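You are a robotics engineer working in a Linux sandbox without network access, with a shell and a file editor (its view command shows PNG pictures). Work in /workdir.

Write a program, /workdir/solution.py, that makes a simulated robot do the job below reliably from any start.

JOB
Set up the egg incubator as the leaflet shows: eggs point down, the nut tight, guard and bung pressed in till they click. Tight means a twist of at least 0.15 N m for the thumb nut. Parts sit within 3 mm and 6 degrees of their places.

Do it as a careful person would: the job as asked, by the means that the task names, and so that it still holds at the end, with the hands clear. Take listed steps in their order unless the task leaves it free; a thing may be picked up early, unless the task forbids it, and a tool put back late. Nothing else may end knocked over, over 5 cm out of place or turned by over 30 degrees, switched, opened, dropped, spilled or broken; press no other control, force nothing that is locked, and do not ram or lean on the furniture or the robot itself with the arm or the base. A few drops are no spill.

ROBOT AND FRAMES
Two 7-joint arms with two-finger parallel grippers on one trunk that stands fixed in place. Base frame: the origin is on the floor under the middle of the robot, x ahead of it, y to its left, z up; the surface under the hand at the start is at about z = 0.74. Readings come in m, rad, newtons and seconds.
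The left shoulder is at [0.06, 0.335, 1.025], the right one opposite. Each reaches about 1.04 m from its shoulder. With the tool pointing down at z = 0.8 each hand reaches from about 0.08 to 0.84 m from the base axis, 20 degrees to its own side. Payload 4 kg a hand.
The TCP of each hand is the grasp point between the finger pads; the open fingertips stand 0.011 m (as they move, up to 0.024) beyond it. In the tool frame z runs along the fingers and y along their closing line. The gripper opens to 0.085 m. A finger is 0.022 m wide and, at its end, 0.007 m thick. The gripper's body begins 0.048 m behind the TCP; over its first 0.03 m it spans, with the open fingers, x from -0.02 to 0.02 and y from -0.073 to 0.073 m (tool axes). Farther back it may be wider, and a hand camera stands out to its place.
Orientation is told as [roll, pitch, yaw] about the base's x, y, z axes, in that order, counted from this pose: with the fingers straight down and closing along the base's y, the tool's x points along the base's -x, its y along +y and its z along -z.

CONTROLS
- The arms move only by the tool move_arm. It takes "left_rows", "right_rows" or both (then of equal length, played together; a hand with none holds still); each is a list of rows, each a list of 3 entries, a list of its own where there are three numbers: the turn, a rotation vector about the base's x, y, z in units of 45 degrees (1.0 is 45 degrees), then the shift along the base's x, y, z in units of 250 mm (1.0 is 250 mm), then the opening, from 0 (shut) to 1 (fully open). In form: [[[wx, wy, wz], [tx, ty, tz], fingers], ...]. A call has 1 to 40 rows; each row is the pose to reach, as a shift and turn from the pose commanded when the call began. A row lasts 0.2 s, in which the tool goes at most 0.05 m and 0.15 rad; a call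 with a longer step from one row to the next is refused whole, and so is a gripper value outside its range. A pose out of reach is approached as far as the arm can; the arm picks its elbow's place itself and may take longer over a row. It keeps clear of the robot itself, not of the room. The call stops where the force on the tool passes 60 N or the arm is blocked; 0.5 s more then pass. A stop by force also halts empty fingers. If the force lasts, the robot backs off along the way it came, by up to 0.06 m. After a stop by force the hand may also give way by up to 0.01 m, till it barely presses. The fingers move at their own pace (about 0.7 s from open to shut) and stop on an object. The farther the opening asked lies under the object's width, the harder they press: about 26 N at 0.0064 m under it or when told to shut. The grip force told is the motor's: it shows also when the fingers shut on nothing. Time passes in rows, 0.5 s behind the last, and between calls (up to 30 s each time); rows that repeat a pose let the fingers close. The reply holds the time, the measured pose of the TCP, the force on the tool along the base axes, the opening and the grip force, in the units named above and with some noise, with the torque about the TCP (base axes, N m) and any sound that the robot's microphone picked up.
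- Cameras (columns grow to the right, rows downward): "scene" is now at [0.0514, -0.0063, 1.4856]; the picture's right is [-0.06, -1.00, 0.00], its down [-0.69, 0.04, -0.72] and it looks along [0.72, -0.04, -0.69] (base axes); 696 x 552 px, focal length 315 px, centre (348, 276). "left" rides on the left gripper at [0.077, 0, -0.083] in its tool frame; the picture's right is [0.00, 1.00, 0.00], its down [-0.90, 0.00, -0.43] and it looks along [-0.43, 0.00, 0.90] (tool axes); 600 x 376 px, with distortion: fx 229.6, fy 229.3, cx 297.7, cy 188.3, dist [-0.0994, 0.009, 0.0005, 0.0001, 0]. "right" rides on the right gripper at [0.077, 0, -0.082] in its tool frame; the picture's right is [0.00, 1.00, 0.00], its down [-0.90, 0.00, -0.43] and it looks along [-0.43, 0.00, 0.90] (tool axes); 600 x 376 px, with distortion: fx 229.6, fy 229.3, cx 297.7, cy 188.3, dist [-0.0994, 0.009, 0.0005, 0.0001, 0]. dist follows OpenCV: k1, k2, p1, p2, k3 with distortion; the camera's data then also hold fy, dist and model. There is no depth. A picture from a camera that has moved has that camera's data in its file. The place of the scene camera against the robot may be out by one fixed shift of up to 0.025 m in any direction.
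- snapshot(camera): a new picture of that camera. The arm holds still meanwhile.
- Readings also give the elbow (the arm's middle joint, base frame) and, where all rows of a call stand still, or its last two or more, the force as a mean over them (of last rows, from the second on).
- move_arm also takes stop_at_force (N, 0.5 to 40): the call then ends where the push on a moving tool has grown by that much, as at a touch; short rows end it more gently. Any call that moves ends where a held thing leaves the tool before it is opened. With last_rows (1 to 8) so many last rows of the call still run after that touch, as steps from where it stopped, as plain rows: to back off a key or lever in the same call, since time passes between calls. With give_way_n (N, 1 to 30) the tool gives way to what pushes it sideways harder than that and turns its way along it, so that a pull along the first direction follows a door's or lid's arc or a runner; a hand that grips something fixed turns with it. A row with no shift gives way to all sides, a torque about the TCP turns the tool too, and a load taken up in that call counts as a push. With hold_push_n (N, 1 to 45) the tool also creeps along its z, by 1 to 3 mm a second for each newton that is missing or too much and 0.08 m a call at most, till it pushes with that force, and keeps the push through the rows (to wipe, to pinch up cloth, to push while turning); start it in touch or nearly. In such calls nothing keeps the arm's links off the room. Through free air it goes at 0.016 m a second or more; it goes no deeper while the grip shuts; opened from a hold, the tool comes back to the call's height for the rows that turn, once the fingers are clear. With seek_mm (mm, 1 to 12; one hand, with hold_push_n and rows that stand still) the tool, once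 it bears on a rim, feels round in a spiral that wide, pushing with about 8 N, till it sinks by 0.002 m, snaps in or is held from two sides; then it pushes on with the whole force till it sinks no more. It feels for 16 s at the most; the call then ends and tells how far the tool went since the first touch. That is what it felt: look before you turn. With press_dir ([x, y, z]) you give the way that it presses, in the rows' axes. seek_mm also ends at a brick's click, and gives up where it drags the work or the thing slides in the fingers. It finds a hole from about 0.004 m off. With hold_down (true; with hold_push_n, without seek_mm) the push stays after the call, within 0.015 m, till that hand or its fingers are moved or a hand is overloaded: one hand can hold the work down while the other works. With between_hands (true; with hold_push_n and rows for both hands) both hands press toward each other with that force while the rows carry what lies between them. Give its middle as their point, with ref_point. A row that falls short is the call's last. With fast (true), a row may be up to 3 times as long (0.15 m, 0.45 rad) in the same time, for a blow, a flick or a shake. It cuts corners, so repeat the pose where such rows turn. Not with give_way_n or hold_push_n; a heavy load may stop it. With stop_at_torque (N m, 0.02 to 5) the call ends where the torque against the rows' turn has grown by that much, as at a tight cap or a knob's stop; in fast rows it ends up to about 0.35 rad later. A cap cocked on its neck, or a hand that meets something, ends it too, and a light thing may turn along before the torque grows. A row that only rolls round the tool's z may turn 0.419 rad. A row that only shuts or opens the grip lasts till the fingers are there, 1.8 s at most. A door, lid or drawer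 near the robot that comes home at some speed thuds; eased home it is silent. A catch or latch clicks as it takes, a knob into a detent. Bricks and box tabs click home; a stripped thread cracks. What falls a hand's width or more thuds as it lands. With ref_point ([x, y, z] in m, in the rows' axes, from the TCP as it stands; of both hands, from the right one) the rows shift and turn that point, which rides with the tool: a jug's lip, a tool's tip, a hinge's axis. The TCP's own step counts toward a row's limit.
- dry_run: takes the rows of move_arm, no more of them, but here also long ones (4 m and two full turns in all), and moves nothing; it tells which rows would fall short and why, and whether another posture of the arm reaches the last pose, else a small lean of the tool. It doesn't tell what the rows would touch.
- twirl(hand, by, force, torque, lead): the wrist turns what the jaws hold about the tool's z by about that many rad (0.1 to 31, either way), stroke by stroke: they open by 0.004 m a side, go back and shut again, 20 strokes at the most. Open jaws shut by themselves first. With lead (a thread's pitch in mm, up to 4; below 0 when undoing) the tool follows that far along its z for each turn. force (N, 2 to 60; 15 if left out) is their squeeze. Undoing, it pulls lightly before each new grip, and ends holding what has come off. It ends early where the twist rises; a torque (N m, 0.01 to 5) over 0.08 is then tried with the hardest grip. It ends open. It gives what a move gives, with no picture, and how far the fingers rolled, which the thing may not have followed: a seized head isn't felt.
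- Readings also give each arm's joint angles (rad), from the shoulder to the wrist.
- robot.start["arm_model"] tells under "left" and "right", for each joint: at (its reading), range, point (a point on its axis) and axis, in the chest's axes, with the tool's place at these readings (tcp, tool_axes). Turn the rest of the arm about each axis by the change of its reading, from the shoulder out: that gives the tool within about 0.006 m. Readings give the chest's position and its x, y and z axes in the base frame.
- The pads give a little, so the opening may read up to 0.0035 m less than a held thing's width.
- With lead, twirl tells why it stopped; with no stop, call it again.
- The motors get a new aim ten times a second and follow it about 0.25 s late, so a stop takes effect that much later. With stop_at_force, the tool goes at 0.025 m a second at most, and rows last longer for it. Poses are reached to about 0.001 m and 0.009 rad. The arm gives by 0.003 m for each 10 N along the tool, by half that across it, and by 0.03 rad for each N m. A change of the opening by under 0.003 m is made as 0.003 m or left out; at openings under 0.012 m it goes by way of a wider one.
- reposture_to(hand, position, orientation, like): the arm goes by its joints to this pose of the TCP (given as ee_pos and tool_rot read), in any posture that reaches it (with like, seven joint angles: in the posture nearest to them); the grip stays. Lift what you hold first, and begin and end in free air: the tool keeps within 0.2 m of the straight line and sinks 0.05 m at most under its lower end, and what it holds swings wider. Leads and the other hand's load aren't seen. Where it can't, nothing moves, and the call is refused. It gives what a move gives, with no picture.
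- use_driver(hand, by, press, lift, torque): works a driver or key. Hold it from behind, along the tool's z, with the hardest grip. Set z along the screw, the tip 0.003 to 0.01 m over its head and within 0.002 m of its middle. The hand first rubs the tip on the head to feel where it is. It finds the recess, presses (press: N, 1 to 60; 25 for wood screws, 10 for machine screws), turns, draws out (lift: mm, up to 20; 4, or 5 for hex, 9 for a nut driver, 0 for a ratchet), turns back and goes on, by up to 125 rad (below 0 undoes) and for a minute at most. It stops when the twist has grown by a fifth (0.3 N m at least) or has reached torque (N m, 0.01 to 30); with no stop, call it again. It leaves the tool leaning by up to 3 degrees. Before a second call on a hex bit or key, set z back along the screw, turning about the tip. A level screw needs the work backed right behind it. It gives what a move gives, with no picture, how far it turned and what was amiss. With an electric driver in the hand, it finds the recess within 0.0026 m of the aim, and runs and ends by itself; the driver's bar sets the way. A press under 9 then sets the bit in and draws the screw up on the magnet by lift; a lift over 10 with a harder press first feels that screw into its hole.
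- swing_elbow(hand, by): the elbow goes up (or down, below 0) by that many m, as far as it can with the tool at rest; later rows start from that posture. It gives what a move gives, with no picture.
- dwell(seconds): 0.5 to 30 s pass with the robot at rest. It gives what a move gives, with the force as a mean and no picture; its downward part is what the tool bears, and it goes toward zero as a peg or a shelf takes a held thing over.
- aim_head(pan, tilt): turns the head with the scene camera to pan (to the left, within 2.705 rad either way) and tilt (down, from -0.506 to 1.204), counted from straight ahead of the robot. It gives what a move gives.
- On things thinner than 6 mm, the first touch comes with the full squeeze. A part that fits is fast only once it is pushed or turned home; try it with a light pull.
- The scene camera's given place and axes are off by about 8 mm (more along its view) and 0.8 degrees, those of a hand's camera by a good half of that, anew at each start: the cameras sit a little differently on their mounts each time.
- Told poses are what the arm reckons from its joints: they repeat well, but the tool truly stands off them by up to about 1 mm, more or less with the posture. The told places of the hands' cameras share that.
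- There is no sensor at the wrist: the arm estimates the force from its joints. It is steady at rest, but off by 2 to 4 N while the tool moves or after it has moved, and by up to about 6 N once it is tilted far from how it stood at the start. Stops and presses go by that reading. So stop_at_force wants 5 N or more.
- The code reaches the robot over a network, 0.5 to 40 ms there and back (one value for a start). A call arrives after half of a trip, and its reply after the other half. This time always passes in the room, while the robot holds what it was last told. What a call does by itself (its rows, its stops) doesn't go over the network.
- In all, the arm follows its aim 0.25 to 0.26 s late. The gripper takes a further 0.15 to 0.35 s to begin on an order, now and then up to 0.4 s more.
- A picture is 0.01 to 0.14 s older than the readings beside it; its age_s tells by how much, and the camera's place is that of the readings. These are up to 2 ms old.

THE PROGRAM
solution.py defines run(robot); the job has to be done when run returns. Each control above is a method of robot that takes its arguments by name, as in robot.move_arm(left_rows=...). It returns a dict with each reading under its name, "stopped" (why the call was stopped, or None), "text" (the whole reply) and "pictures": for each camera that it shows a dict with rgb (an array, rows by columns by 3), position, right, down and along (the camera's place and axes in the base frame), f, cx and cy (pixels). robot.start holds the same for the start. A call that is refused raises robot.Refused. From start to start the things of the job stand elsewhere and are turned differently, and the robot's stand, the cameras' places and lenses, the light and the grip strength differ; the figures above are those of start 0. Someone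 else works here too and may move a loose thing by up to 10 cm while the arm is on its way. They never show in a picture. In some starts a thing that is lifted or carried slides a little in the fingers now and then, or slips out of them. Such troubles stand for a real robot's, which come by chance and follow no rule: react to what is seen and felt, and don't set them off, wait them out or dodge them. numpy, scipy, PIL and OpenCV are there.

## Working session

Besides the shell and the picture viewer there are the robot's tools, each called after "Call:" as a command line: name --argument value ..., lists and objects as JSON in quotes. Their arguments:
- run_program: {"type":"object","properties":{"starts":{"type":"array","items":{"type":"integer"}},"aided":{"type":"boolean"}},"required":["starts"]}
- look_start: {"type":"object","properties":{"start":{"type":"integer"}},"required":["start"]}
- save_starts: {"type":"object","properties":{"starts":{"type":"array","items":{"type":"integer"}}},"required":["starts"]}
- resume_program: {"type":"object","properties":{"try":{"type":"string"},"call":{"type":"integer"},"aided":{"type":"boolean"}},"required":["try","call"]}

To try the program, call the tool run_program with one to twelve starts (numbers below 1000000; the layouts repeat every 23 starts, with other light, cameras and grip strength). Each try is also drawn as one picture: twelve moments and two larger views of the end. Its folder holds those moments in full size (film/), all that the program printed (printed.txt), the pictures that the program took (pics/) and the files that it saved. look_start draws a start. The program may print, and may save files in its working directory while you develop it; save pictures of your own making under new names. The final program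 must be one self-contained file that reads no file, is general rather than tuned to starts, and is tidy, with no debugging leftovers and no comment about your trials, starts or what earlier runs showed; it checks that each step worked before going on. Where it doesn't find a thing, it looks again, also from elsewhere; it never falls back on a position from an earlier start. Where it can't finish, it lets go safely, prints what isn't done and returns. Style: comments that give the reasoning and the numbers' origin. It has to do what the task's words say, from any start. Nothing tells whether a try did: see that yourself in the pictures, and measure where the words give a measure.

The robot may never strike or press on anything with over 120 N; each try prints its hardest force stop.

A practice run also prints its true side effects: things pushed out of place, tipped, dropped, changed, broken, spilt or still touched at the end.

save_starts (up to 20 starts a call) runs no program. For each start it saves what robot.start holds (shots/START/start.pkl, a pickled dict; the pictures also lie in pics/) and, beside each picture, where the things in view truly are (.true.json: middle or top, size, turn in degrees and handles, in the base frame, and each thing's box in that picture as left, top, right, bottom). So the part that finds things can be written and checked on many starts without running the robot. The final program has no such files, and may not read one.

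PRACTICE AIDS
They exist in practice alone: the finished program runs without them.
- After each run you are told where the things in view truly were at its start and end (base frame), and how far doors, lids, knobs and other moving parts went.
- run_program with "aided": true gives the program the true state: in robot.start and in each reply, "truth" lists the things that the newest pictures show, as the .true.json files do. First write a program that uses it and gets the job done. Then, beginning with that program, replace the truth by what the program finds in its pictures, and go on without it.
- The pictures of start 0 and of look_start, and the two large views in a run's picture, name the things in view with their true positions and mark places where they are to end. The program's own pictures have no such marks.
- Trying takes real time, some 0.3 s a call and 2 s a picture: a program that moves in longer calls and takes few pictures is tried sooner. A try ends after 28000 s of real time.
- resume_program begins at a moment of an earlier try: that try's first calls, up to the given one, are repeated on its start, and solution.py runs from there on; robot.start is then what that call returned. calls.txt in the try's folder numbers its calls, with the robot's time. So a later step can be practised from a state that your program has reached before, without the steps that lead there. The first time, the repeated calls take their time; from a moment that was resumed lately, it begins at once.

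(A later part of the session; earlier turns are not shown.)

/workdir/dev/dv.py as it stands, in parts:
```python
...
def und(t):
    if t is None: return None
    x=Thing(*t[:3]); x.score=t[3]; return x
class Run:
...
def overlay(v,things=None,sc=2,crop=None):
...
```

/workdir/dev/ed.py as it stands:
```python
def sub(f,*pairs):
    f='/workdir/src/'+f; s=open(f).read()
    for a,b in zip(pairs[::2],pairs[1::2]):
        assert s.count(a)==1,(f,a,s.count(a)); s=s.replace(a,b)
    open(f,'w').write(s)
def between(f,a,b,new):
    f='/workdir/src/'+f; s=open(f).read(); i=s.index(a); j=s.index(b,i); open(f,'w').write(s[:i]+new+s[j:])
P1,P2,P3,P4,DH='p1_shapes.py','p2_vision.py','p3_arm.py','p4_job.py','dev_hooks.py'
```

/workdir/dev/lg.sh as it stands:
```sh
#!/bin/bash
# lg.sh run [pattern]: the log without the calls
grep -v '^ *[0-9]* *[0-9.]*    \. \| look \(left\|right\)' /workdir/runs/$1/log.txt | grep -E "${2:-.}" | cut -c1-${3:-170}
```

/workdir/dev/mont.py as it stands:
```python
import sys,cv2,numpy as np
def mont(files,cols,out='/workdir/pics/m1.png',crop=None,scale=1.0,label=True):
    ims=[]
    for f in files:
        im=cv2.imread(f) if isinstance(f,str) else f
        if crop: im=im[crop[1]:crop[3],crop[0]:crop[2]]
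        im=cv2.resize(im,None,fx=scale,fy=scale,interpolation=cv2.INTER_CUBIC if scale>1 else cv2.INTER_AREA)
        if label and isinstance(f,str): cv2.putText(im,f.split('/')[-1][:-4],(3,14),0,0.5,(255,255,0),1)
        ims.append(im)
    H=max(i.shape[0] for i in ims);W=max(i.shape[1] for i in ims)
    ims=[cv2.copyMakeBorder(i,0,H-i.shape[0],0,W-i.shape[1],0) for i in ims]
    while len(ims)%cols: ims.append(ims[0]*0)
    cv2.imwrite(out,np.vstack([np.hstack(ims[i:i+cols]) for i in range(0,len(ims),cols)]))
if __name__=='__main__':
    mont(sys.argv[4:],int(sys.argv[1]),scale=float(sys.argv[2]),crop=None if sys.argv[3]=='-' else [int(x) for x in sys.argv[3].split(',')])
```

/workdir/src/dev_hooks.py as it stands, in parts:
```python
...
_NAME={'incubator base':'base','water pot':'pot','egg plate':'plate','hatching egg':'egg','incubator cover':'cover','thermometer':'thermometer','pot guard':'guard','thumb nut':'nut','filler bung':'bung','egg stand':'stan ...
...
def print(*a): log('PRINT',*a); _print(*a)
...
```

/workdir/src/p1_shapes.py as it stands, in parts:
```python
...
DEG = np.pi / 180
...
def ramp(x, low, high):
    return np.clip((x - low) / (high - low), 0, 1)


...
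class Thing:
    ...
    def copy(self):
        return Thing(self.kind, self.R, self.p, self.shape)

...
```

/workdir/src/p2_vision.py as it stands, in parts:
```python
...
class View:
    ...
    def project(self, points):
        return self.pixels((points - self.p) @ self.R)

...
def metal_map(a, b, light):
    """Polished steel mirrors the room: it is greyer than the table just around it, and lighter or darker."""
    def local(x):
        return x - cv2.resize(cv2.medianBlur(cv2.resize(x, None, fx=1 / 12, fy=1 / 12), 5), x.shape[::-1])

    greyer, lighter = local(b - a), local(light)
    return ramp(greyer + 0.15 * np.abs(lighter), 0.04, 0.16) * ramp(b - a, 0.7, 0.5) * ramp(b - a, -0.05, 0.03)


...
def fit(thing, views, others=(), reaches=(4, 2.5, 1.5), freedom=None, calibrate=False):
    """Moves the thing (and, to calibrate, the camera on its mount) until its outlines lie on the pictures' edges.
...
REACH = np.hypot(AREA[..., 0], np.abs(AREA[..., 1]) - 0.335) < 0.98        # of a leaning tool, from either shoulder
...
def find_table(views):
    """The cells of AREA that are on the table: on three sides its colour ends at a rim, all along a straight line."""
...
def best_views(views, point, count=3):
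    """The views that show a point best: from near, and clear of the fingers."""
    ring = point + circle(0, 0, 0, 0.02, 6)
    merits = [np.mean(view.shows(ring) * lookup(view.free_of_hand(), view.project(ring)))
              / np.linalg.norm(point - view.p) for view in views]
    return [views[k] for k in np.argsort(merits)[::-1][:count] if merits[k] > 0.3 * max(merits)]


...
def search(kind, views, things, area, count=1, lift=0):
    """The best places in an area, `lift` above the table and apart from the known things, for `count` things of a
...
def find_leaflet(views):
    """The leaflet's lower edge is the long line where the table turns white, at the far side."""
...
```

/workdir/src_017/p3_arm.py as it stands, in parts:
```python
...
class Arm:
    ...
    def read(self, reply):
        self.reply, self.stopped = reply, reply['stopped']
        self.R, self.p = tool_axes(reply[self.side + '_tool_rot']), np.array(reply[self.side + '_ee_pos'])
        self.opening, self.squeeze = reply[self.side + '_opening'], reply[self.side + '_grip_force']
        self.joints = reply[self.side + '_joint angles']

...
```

```bash
cd /workdir && dev/lg.sh 016_start19 | head -22; cat > dev/t19.py <<'E'
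exec(open('dev/dv.py').read().split("if __name__")[0])
r=Run('016_start19'); views=[r(n) for n in sorted(r.meta) if n<=32]
things=[und(r.states[1]['things'][0])]+find_leaflet(views); area=REACH&find_table(views)
f=search('plate',views,things,area); print([(t.score,t.p,t.yaw/DEG) for t in f], [x for x in views[0].truth if 'plate' in x['name']])
ims=[overlay(v,f[:1],1) for v in best_views(views,f[0].middle,4)]
r=Run('016_start3'); ns=sorted(r.meta); print(ns[:12])
import copy
views=[r(n) for n in ns[:8]]; cam=views[0].camera; m=cam.mount.copy(); cam.mount=np.zeros(6); cam.calibrated=False
b=search('base',views[:5],[],REACH); print([(t.score,t.p,t.yaw/DEG) for t in b],[x for x in views[0].truth+views[3].truth if 'base' in x['name']][:1])
print(fit(b[0],views[5:]+best_views(views[:5],b[0].middle,2),reaches=(14, 10, 6, 4, 2.5, 1.5),calibrate=True),b[0].p,b[0].yaw/DEG,cam.mount,m)
ims+=[overlay(v,b[:1],1) for v in views[3:]]
mont(ims,3)
E
python3 dev/t19.py
```

```text
   0    0.0 STEP 0 finding the parts cpu 0 real 0
  17   22.4 calib right base:0.86(442.2,-30.5,740.0) t0.0 err(-0.8,-0.5,0.0) T0 dy-0.7 (5.1,0.8,-6.7,7.4,-11.8,4.5)
  32   45.3 calib left base:0.93(442.7,-29.9,740.0) t0.0 err(-0.3,0.1,0.0) T0 dy-0.1 (-1.8,3.0,-2.9,-2.8,-3.3,-3.9)
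  37   69.8 CLOSER plate:0.53(422.3,-275.5,740.0) t0.0 err(0.3,0.5,0.0) T0 dy-0.4 -> plate:0.88(421.8,-276.1,740.0) t0.0 err(-0.2,-0.1,0.0) T0 dy-0.7
  42   82.3 CLOSER thermometer:0.55(754.1,-612.9,755.0) t90.0 err(-2.2,-1.4,0.0) T90 -> thermometer:0.75(754.4,-613.0,755.0) t90.0 err(-1.4,-0.2,0.0) T90
  42   82.3    thing base:0.93(442.7,-29.9,740.0) t0.0 err(-0.3,0.1,0.0) T0 dy-0.1
  42   82.3    thing leaflet:0.00(807.0,-82.0,740.0) t24.0 err(-97.0,-8.0,-133.0) T0
  42   82.3    thing cover:0.71(629.9,338.0,740.0) t0.0 err(-0.1,0.0,0.0) T0 dy0.2
  42   82.3    thing stand:0.70(708.3,-375.9,740.0) t0.0 err(-1.7,-0.9,0.0) T0 dy179.8
  42   82.3    thing pot:0.66(560.6,165.8,740.0) t0.0 err(-0.4,-0.2,0.0) T0
  42   82.3    thing guard:0.83(679.5,126.7,740.0) t0.0 err(0.5,-0.3,0.5) T0
  42   82.3    thing nut:0.80(686.7,-153.5,740.0) t0.0 err(-0.3,-1.5,0.0) T0
  42   82.3    thing bung:0.64(704.9,59.9,740.0) t0.0 err(-1.1,-1.1,0.0) T0
  42   82.3    thing egg:0.81(573.5,-515.0,740.0) t0.0 err(-1.5,-0.0,-0.3) T0
  42   82.3    thing egg:0.79(591.7,-600.0,740.0) t0.0 err(-2.3,0.0,-0.3) T0
  42   82.3    thing egg:0.77(841.3,-387.6,740.0) t0.0 err(-0.7,-1.6,-0.3) T0
  42   82.3    thing egg:0.71(723.4,-0.5,740.0) t0.0 err(0.4,-1.5,-0.3) T0
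  42   82.3    thing egg:0.68(753.6,-222.0,740.0) t0.0 err(-0.4,-1.0,-0.3) T0
  42   82.3    thing egg:0.65(727.6,-513.4,740.0) t0.0 err(-0.4,-0.4,-0.3) T0
  42   82.3    thing block:0.79(638.5,-525.5,740.0) t0.0 err(-1.5,-0.5,0.0) T0
  42   82.3    thing plate:0.88(421.8,-276.1,740.0) t0.0 err(-0.2,-0.1,0.0) T0 dy-0.7
  42   82.3    thing thermometer:0.75(754.4,-613.0,755.0) t90.0 err(-1.4,-0.2,0.0) T90
[(np.float64(0.5263400887800559), array([ 0.42225216, -0.27549665,  0.74      ]), np.float64(-117.3950091185146))] [{'name': 'egg plate', 'centre': [0.422, -0.276, 0.757], 'size': [0.186, 0.124, 0.034], 'yaw': -117.0, 'tilt': 0, 'foot_top_z': [0.74, 0.774]}]
[4, 6, 8, 10, 12, 14, 16, 18, 20, 22, 24, 26]
[(np.float64(0.5899194516076293), array([ 0.54090664, -0.10664236,  0.74      ]), np.float64(2.8366577240419724))] [{'name': 'incubator base', 'centre': [0.541, -0.104, 0.772], 'size': [0.28, 0.16, 0.064], 'yaw': 3.0, 'tilt': 0, 'foot_top_z': [0.74, 0.804]}]
0.39445374190147775 [ 0.54326958 -0.10375331  0.74      ] 2.6001785006268716 [ 0.00237066 -0.0038507  -0.00553938 -0.01597265  0.00036057  0.01202272] [ 0.00369199 -0.00224688 -0.00633983 -0.00456908 -0.00470471  0.00623782]
```

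View /workdir/pics/m1.png

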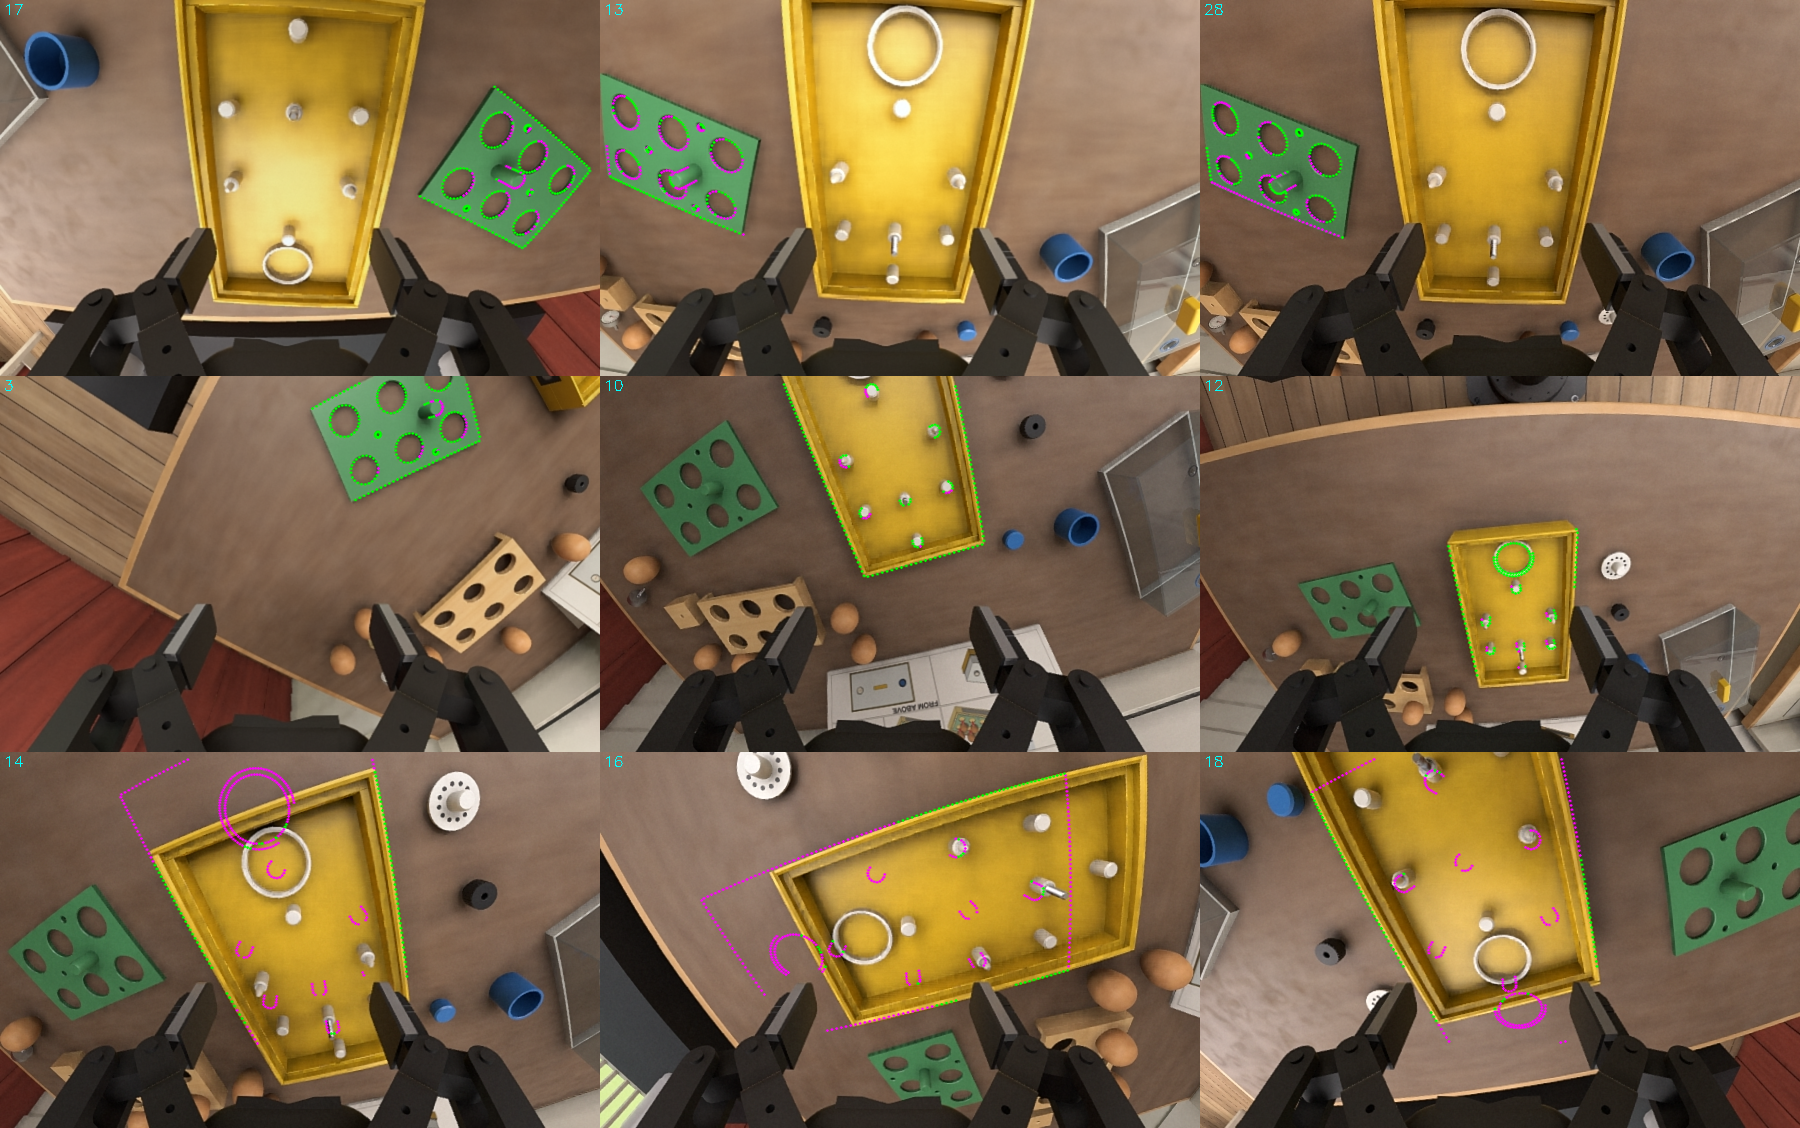

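```bash
cd /workdir && dev/lg.sh 017_start38 'CLOSER|PRINT|STEP|FAULT drop' 190 | tail -75
```

```text
 940 2049.2 CLOSER thermometer:0.37(785.0,-663.3,755.0) t90.0 err(-116.8,-295.7,0.0) T90 -> None
 940 2049.2 PRINT Setback: the thermometer was not found.
 949 2070.3 CLOSER thermometer:0.39(550.0,91.1,755.0) t90.0 err(-398.5,462.1,0.0) T90 -> None
 960 2101.9 CLOSER thermometer:0.39(857.7,36.5,777.2) t90.0 err(-73.2,384.8,22.2) T90 -> None
 964 2112.2 CLOSER thermometer:0.36(875.8,8.9,777.2) t90.0 err(-66.3,396.1,22.2) T90 -> None
 972 2131.2 CLOSER thermometer:0.43(685.8,-396.4,816.7) t180.0 err(-239.2,-25.4,38.2) T90 -> None
 977 2145.6 CLOSER thermometer:0.36(681.2,-334.3,816.7) t180.0 err(-243.8,36.7,38.2) T90 -> None
 981 2155.6 CLOSER thermometer:0.35(678.2,-275.9,816.7) t180.0 err(-246.8,95.1,38.2) T90 -> None
 989 2174.7 CLOSER thermometer:0.51(835.6,56.1,803.6) t90.0 err(-99.0,405.6,48.6) T90 -> None
 998 2198.9 CLOSER thermometer:0.41(755.2,-118.3,864.8) t90.0 err(-173.4,229.5,109.8) T90 -> None
1002 2208.6 CLOSER thermometer:0.37(680.3,-80.2,864.8) t90.0 err(-243.4,314.3,109.8) T90 -> None
1006 2219.8 CLOSER thermometer:0.35(626.1,-484.9,896.5) t180.0 err(-298.9,-113.9,118.0) T90 -> None
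1022 2251.9 CLOSER thermometer:0.33(788.0,-664.2,755.0) t90.0 err(-113.7,-295.8,0.0) T90 -> None
1026 2261.7 CLOSER thermometer:0.32(191.6,-84.6,755.0) t90.0 err(-723.8,307.8,0.0) T90 -> None
1040 2285.9 CLOSER thermometer:0.42(920.6,592.8,755.0) t90.0 err(-23.0,949.4,0.0) T90 -> None
1046 2302.0 CLOSER thermometer:0.33(788.0,-664.2,755.0) t90.0 err(-113.7,-295.8,0.0) T90 -> None
1046 2302.0 PRINT Setback: the thermometer was not found.
1060 2333.8 CLOSER thermometer:0.37(531.8,59.5,755.0) t90.0 err(-405.0,450.7,0.0) T90 -> None
1068 2355.6 CLOSER thermometer:0.37(531.8,59.5,755.0) t90.0 err(-405.0,450.7,0.0) T90 -> None
1077 2379.8 CLOSER thermometer:0.40(875.3,8.2,777.2) t90.0 err(-66.9,395.2,22.2) T90 -> None
1081 2390.6 CLOSER thermometer:0.39(839.5,43.2,777.2) t90.0 err(-80.6,391.2,22.2) T90 -> None
1089 2408.1 CLOSER thermometer:0.41(685.6,-396.5,816.7) t180.0 err(-239.4,-25.5,38.2) T90 -> None
1094 2422.8 CLOSER thermometer:0.37(681.7,-335.0,816.7) t180.0 err(-243.3,36.0,38.2) T90 -> None
1098 2432.1 CLOSER thermometer:0.35(746.3,-391.9,816.7) t180.0 err(-178.7,-20.9,38.2) T90 -> None
1106 2450.7 CLOSER thermometer:0.52(835.8,58.0,803.6) t90.0 err(-98.5,407.4,48.6) T90 -> None
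1115 2475.0 CLOSER thermometer:0.40(754.3,-117.9,864.8) t90.0 err(-167.5,229.8,109.8) T90 -> None
1119 2484.4 CLOSER thermometer:0.39(680.4,-79.5,864.8) t90.0 err(-243.2,314.9,109.8) T90 -> None
1123 2495.2 CLOSER thermometer:0.39(635.0,-485.7,896.5) t180.0 err(-290.0,-114.7,118.0) T90 -> None
1139 2527.6 CLOSER thermometer:0.41(785.5,-664.1,755.0) t90.0 err(-116.2,-295.6,0.0) T90 -> None
1152 2549.7 CLOSER thermometer:0.37(890.7,546.1,755.0) t90.0 err(-54.4,929.3,0.0) T90 -> None
1152 2549.7 PRINT Setback: the thermometer was not found.
1170 2599.0 CLOSER thermometer:0.42(877.2,10.4,777.2) t90.0 err(-65.6,396.8,22.2) T90 -> None
1174 2609.8 CLOSER thermometer:0.36(840.5,43.3,777.2) t90.0 err(-80.3,391.1,22.2) T90 -> None
1182 2628.2 CLOSER thermometer:0.41(685.5,-396.5,816.7) t180.0 err(-239.5,-25.5,38.2) T90 -> None
1187 2642.9 CLOSER thermometer:0.37(746.8,-391.9,816.7) t180.0 err(-178.2,-20.9,38.2) T90 -> None
1191 2651.7 CLOSER thermometer:0.35(651.8,-257.3,785.0) t90.0 err(-254.9,98.9,30.0) T90 -> None
1199 2671.7 CLOSER thermometer:0.53(835.7,57.8,803.6) t90.0 err(-98.6,407.2,48.6) T90 -> None
1208 2696.8 CLOSER thermometer:0.44(680.2,-79.5,864.8) t90.0 err(-243.1,315.0,109.8) T90 -> None
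1212 2708.3 CLOSER thermometer:0.40(632.9,-485.1,896.5) t180.0 err(-292.1,-114.1,118.0) T90 -> None
1216 2716.8 CLOSER thermometer:0.39(754.2,-117.9,864.8) t90.0 err(-167.7,229.8,109.8) T90 -> None
1232 2747.2 CLOSER thermometer:0.42(191.9,-100.0,755.0) t90.0 err(-723.0,292.2,0.0) T90 -> None
1236 2757.3 CLOSER thermometer:0.35(867.1,-662.9,755.0) t90.0 err(-81.1,-295.4,0.0) T90 -> None
1251 2785.1 CLOSER thermometer:0.43(892.1,545.6,755.0) t90.0 err(-52.5,929.5,0.0) T90 -> None
1257 2801.6 CLOSER thermometer:0.35(867.1,-662.9,755.0) t90.0 err(-81.1,-295.4,0.0) T90 -> None
1261 2811.2 CLOSER thermometer:0.34(179.5,-27.7,755.0) t90.0 err(-734.8,322.4,0.0) T90 -> None
1261 2811.2 PRINT Setback: the thermometer was not found.
1270 2831.8 CLOSER thermometer:0.43(531.5,58.7,755.0) t90.0 err(-404.9,450.2,0.0) T90 -> thermometer:0.52(650.1,-454.4,742.7) t6.2
1272 2838.1 PRINT Setback: the thermometer is not where it was.
1282 2859.0 CLOSER thermometer:0.43(618.1,-222.7,755.0) t90.0 err(-285.4,138.9,0.0) T90 -> None
1287 2872.1 CLOSER thermometer:0.34(808.5,-660.7,755.0) t90.0 err(-140.0,-289.9,0.0) T90 -> None
1293 2887.3 CLOSER thermometer:0.49(620.0,-223.7,755.0) t90.0 err(-283.5,137.8,0.0) T90 -> None
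1297 2895.4 CLOSER thermometer:0.32(672.3,-398.6,755.0) t90.0 err(-253.1,-51.1,0.0) T90 -> None
1306 2917.2 CLOSER thermometer:0.45(669.4,-477.8,785.0) t90.0 err(-257.0,-83.4,30.0) T90 -> None
1321 2943.9 CLOSER thermometer:0.33(211.4,83.1,755.0) t90.0 err(-702.0,474.5,0.0) T90 -> None
1333 2962.9 CLOSER thermometer:0.36(160.1,450.0,755.0) t90.0 err(-741.6,817.7,0.0) T90 -> None
1333 2962.9 PRINT Setback: the thermometer was not found.
1345 2995.5 CLOSER thermometer:0.37(554.9,67.3,755.0) t90.0 err(-393.6,438.3,0.0) T90 -> None
1351 3011.7 CLOSER thermometer:0.37(554.9,67.3,755.0) t90.0 err(-393.6,438.3,0.0) T90 -> None
1359 3030.5 CLOSER thermometer:0.34(864.7,87.7,777.2) t90.0 err(-73.8,439.4,22.2) T90 -> None
1368 3055.4 CLOSER thermometer:0.43(696.1,-425.3,785.0) t90.0 err(-239.5,-33.3,30.0) T90 -> None
1376 3074.3 CLOSER thermometer:0.32(804.9,-15.0,803.6) t90.0 err(-112.1,378.1,48.6) T90 -> None
1385 3099.0 CLOSER thermometer:0.41(754.3,-117.9,864.8) t90.0 err(-167.4,229.8,109.8) T90 -> None
1389 3109.1 CLOSER thermometer:0.39(630.8,-485.4,896.5) t180.0 err(-294.2,-114.4,118.0) T90 -> None
1393 3117.6 CLOSER thermometer:0.36(639.4,-133.3,864.8) t90.0 err(-284.7,214.2,109.8) T90 -> None
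1418 3166.1 CLOSER thermometer:0.50(328.9,736.7,755.0) t90.0 err(-572.7,1106.6,0.0) T90 -> None
1422 3174.6 CLOSER thermometer:0.40(891.1,547.9,755.0) t90.0 err(-54.3,930.5,0.0) T90 -> None
1422 3174.6 PRINT Setback: the thermometer was not found.
1433 3199.9 CLOSER thermometer:0.37(647.7,-311.2,755.0) t90.0 err(-282.1,82.8,0.0) T90 -> None
1440 3219.4 CLOSER thermometer:0.37(648.2,-311.3,755.0) t90.0 err(-281.4,82.7,0.0) T90 -> None
1448 3240.1 CLOSER thermometer:0.50(552.5,33.5,777.2) t90.0 err(-376.5,427.7,22.2) T90 -> None
1465 3283.5 CLOSER thermometer:0.38(718.5,6.9,864.8) t90.0 err(-210.7,401.0,109.8) T90 -> None
1469 3293.7 CLOSER thermometer:0.38(723.5,-25.7,864.8) t90.0 err(-198.2,322.0,109.8) T90 -> None
1474 3310.9 CLOSER thermometer:0.37(703.1,-153.1,864.8) t90.0 err(-233.2,238.5,109.8) T90 -> thermometer:0.52(584.4,-473.9,864.8) t90.0 err(-317.1,-103.2,109.8) T90
1476 3318.2 PRINT Setback: the thermometer is not where it was.
1476 3318.2 PRINT Stopped: the thermometer is not where it was at the thermometer
```

```bash
cd /workdir && python3 - <<'E'
exec(open('dev/ed.py').read())
sub(P2,"    return ramp(greyer + 0.15 * np.abs(lighter), 0.04, 0.16) * ramp(b - a, 0.7, 0.5) * ramp(b - a, -0.05, 0.03)",
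"""    dull = ramp(b - a, 0.7, 0.5) * ramp(b - a, -0.05, 0.03) * ramp(a, -0.5, -0.4)       # not blue, yellow or green
    return ramp(greyer + 0.15 * np.abs(lighter), 0.04, 0.16) * dull""")
E
dev/lg.sh 017_start38 'nut' 170 | grep -v thing | head -70; for r in 017_start30 017_start22 016_start21 017_start12 017_start27 017_start24; do echo $r; dev/lg.sh $r 'LOST|not between|not where|met something' 150 | grep -B1 PRINT; done
```

```text
 144  252.6 STEP 4 the thumb nut cpu 38 real 256
 144  252.6 PLAN nut (422.7,157.2,740.0) left cost 1.1 pitch 7 w 26 room 12 Seat (664.0,-2.4,787.8) t0 0.6s
 147  261.0 refit [147] nut:0.90(423.1,156.4,740.0) t0.0 err(1.1,-0.6,0.0) T0 moved (0.4,-0.8,0.0)
 151  265.7 refit [151] nut:0.83(422.7,156.6,740.0) t0.0 err(0.7,-0.4,0.0) T0 moved (-0.4,0.1,0.0)
 151  265.7 refit [147, 151] nut:0.87(423.0,156.9,739.3) t0.0 err(1.0,-0.1,-0.7) T0 moved (-0.0,0.5,-0.7)
 154  270.4 FAULT drop nut
 155  272.9 PRINT Setback: the nut slipped out of the fingers.
 161  281.4 PLAN nut (443.5,150.9,762.0) left cost 19.2 pitch 135 w 26 room 12 Thing (467.8,7.8,753.0) t90 1.9s
 163  288.0 refit [163] nut:0.56(442.7,151.9,762.0) t180.0 err(0.7,-0.1,0.0) T180 moved (-0.8,1.0,0.0)
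 167  292.6 refit [167] nut:0.58(442.5,151.0,762.0) t180.0 err(0.5,-1.0,0.0) T180 moved (-0.3,-0.9,0.0)
 167  292.6 refit [163, 167] nut:0.58(442.6,152.3,761.6) t180.0 err(0.6,0.3,-0.4) T180 moved (-0.1,0.4,-0.4)
 171  301.9 load nut:0.00(467.6,8.1,822.5) t89.7 err(0.9,-0.7,-1.4) T90 px 0.40 slip (0.1,-0.1,0.5) (-0.0,-0.7,-0.0) illus (-0.0,0.1,-0.1) (0.0,-0.4,0.0) 
 175  311.1 PLAN nut (467.8,7.8,753.0) left cost 7.3 pitch 52 w 26 room 12 Seat (664.0,-2.4,787.8) t0 0.4s
 177  315.6 refit [177] nut:0.56(469.9,4.1,753.0) t90.0 err(0.1,-1.6,1.0) T90 moved (2.1,-3.6,0.0)
 181  320.2 refit [181] LOST nut:0.56(469.9,4.1,753.0) t90.0 err(0.1,-1.6,1.0) T90 rate 0.21 moved 
 181  320.2 PRINT Setback: the nut is not between the fingers.
 190  336.9 CLOSER nut:0.58(471.0,4.7,753.0) t90.0 err(1.3,-1.2,1.0) T90 -> None
 196  350.8 CLOSER nut:0.63(471.1,4.8,753.0) t90.0 err(1.3,-1.0,1.0) T90 -> nut:0.65(471.2,4.9,753.0) t90.0 err(1.5,-1.0,1.0) T90
 196  350.8 PLAN nut (471.2,4.9,753.0) left cost 7.8 pitch -52 w 26 room 12 Seat (664.3,-2.0,787.8) t0 0.4s
 198  354.8 refit [198] nut:0.51(470.6,5.0,753.0) t90.0 err(0.6,-0.6,1.0) T90 moved (-0.9,0.3,0.0)
 202  359.4 refit [202] LOST nut:0.51(470.6,5.0,753.0) t90.0 err(0.6,-0.6,1.0) T90 rate 0.40 moved 
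 202  359.4 PRINT Setback: the nut is not between the fingers.
 212  383.8 CLOSER nut:0.54(471.0,4.4,753.0) t90.0 err(1.4,-1.4,1.0) T90 -> None
 218  396.8 CLOSER nut:0.61(471.3,4.5,753.0) t90.0 err(1.5,-1.3,1.0) T90 -> nut:0.58(471.2,4.6,753.0) t90.0 err(1.4,-1.1,1.0) T90
 218  396.8 PLAN nut (471.2,4.6,753.0) left cost 9.8 pitch -98 w 26 room 12 Thing (452.2,-7.8,753.0) t90 1.5s
 220  404.0 refit [220] nut:0.83(471.8,5.4,753.0) t90.0 err(2.1,-0.4,1.0) T90 moved (0.7,0.7,0.0)
 224  408.4 refit [224] nut:0.76(472.3,6.1,753.0) t90.0 err(2.5,0.3,1.0) T90 moved (0.4,0.8,0.0)
 224  408.4 refit [220, 224] nut:0.84(471.2,4.9,751.7) t90.0 err(1.4,-0.8,-0.3) T90 moved (-0.7,-0.4,-1.3)
 230  419.9 load nut:0.00(451.2,-6.8,822.7) t90.0 err(-0.1,-1.1,-0.3) T90 px 0.03 slip (-0.0,0.0,0.0) (0.0,0.1,-0.0) illus (-0.1,-0.0,0.1) (-0.0,0.1,0.0) 
 234  428.9 PLAN nut (452.2,-7.8,753.0) left cost 5.5 pitch 52 w 26 room 12 Seat (665.3,-2.3,787.8) t0 0.4s
 237  437.5 refit [237] nut:0.68(453.5,-6.2,753.0) t90.0 err(1.5,-0.7,1.0) T90 moved (1.5,1.3,0.0)
 241  441.9 refit [241] LOST nut:0.68(453.5,-6.2,753.0) t90.0 err(1.5,-0.7,1.0) T90 rate 0.30 moved 
 241  441.9 PRINT Setback: the nut is not between the fingers.
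 251  463.8 CLOSER nut:0.67(453.0,-7.0,753.0) t90.0 err(1.0,-1.4,1.0) T90 -> None
 257  477.3 CLOSER nut:0.46(462.6,2.2,762.0) t180.0 err(2.6,0.2,-1.0) T90 -> None
 266  498.6 CLOSER nut:0.67(708.8,45.9,774.8) t90.0 err(246.4,58.9,22.8) T90 -> None
 271  512.1 CLOSER nut:0.40(803.5,-132.8,761.8) t0.0 err(341.5,-130.8,20.8) T90 -> None
 280  534.2 CLOSER nut:0.43(709.2,-42.2,801.1) t90.0 err(261.0,-41.4,-22.9) T90 -> None
 294  559.5 CLOSER nut:0.46(462.6,2.2,762.0) t180.0 err(2.6,0.2,-1.0) T90 -> None
 308  585.6 CLOSER nut:0.46(462.6,2.2,762.0) t180.0 err(2.6,0.2,-1.0) T90 -> None
 308  585.6 PRINT Setback: the nut was not found.
 318  609.3 CLOSER nut:0.63(477.4,-3.6,753.0) t90.0 err(5.2,2.5,1.0) T90 -> nut:0.69(453.3,-7.3,753.0) t90.0 err(1.1,-1.6,1.0) T90
 318  609.3 PLAN nut (453.3,-7.3,753.0) left cost 6.0 pitch -52 w 26 room 12 Seat (664.8,-1.7,787.8) t0 0.4s
 320  614.9 refit [320] nut:0.59(453.1,-6.8,753.0) t90.0 err(0.9,-1.1,1.0) T90 moved (-0.2,0.5,0.0)
 324  619.6 refit [324] nut:0.50(453.1,-6.8,753.0) t90.0 err(1.0,-1.2,1.0) T90 moved (0.1,-0.1,0.0)
 324  619.6 refit [320, 324] nut:0.55(453.1,-6.8,752.9) t90.0 err(1.0,-1.2,0.9) T90 moved (0.1,-0.1,-0.1)
 329  633.7 load nut:0.00(664.6,-2.2,857.2) t0.3 err(0.6,-0.2,0.2) T1 px 0.53 slip (-0.1,-1.1,0.1) (0.0,-2.0,-0.0) illus (0.3,0.0,-1.0) (-0.0,-1.2,-0.0) 
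 331  636.4 load nut:0.00(665.8,-1.2,817.7) t0.3 err(0.8,-0.2,0.7) T1 px 0.52 slip (-0.1,-1.1,0.1) (0.0,-1.9,-0.0) illus (0.3,0.0,-1.0) (-0.0,-1.2,-0.0) 
 335  641.9 lower nut True before (-0.3,-0.0,19.0) (0.2,0.1,0.2) after (-0.3,0.9,5.9) F (-3.0,-0.6,1.7) 
 339  645.2 inspect nut:0.59(665.0,-1.5,794.3) t1.7 err(1.1,-0.2,0.3) T0 off seat (-0.2,0.4,6.5) dyaw 0.0
 341  653.9 refit [341] nut:0.89(664.8,-1.9,794.3) t1.7 err(0.8,-0.6,0.3) T0 moved (-0.3,-0.4,0.0)
 350  854.9 inspect nut:0.84(664.4,-1.6,787.4) t1.5 err(0.4,-0.3,-0.6) T0 off seat (-0.1,-0.1,-0.6) dyaw 0.0
017_start30
 429  887.3 refit [429] LOST bung:0.93(585.9,-1.8,855.3) t0.7 err(-70.0,78.1,5.3) T0 rate 0.08 moved 
 429  887.3 PRINT Setback: the bung is not where it was.
 521 1068.9 refit [521] LOST thermometer:0.63(282.6,-289.6,755.0) t90.0 err(-1.1,-0.7,5.0) T69 rate 0.26 moved 
 521 1068.9 PRINT Setback: the thermometer is not between the fingers.
017_start22
 185  472.7 refit [185] LOST egg:0.89(435.7,-277.6,740.0) t0.0 err(-32.3,-84.6,7.7) T79 rate 0.00 moved 
 185  472.7 PRINT Setback: the egg is not between the fingers.
 211  532.1 refit [211] LOST egg:0.00(360.0,-290.6,754.8) t79.0 err(-9.0,1.3,0.1) T79 rate 0.02 moved 
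 211  532.1 PRINT Setback: the egg is not where it was.
016_start21
 180  452.4 refit [180] LOST egg:0.91(760.0,-472.8,740.0) t0.0 err(-4.0,75.2,7.7) T79 rate 0.04 moved 
 180  452.4 PRINT Setback: the egg is not between the fingers.
017_start12
017_start27
017_start24
 102  168.4 refit [102] LOST plate:0.73(392.5,-296.9,740.0) t0.0 err(65.5,-70.9,0.0) T0 dy-1.3 rate 0.00 moved 
 102  168.4 PRINT Setback: the plate is not between the fingers.
```

```bash
cd /workdir && cat > dev/zoom.py <<'E'
exec(open('dev/dv.py').read().split("if __name__")[0])
# zoom.py run kind half scale cols n...   (crop round the true place of the kind; raw and overlay of the nearest known thing)
r=Run(sys.argv[1]); kind=sys.argv[2]; h=int(sys.argv[3]); sc=float(sys.argv[4]); ims=[]
for n in sys.argv[6:]:
    v=r(int(n.rstrip('r'))); ts=[t for t in v.things+([v.held] if v.held else []) if t.kind==kind]
    T=[x for x in v.truth if _NAME.get(x['name'])==kind]
    c=np.array(T[0]['centre']) if len(T)==1 else ts[-1].middle
    u,w=v.project(c).astype(int); u=np.clip(u,h,600-h); w=np.clip(w,h,376-h)
    ims.append(overlay(v,[] if n.endswith('r') else ts,sc,(u-h,w-h,u+h,w+h)))
mont(ims,int(sys.argv[5]))
E
python3 dev/zoom.py 017_start38 nut 45 4 5 163r 167r 177r 181r 198r 163 167 177 181 198 202r 220r 224r 241r 324r 202 220 224 241 324
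```

```text
(no output)
```

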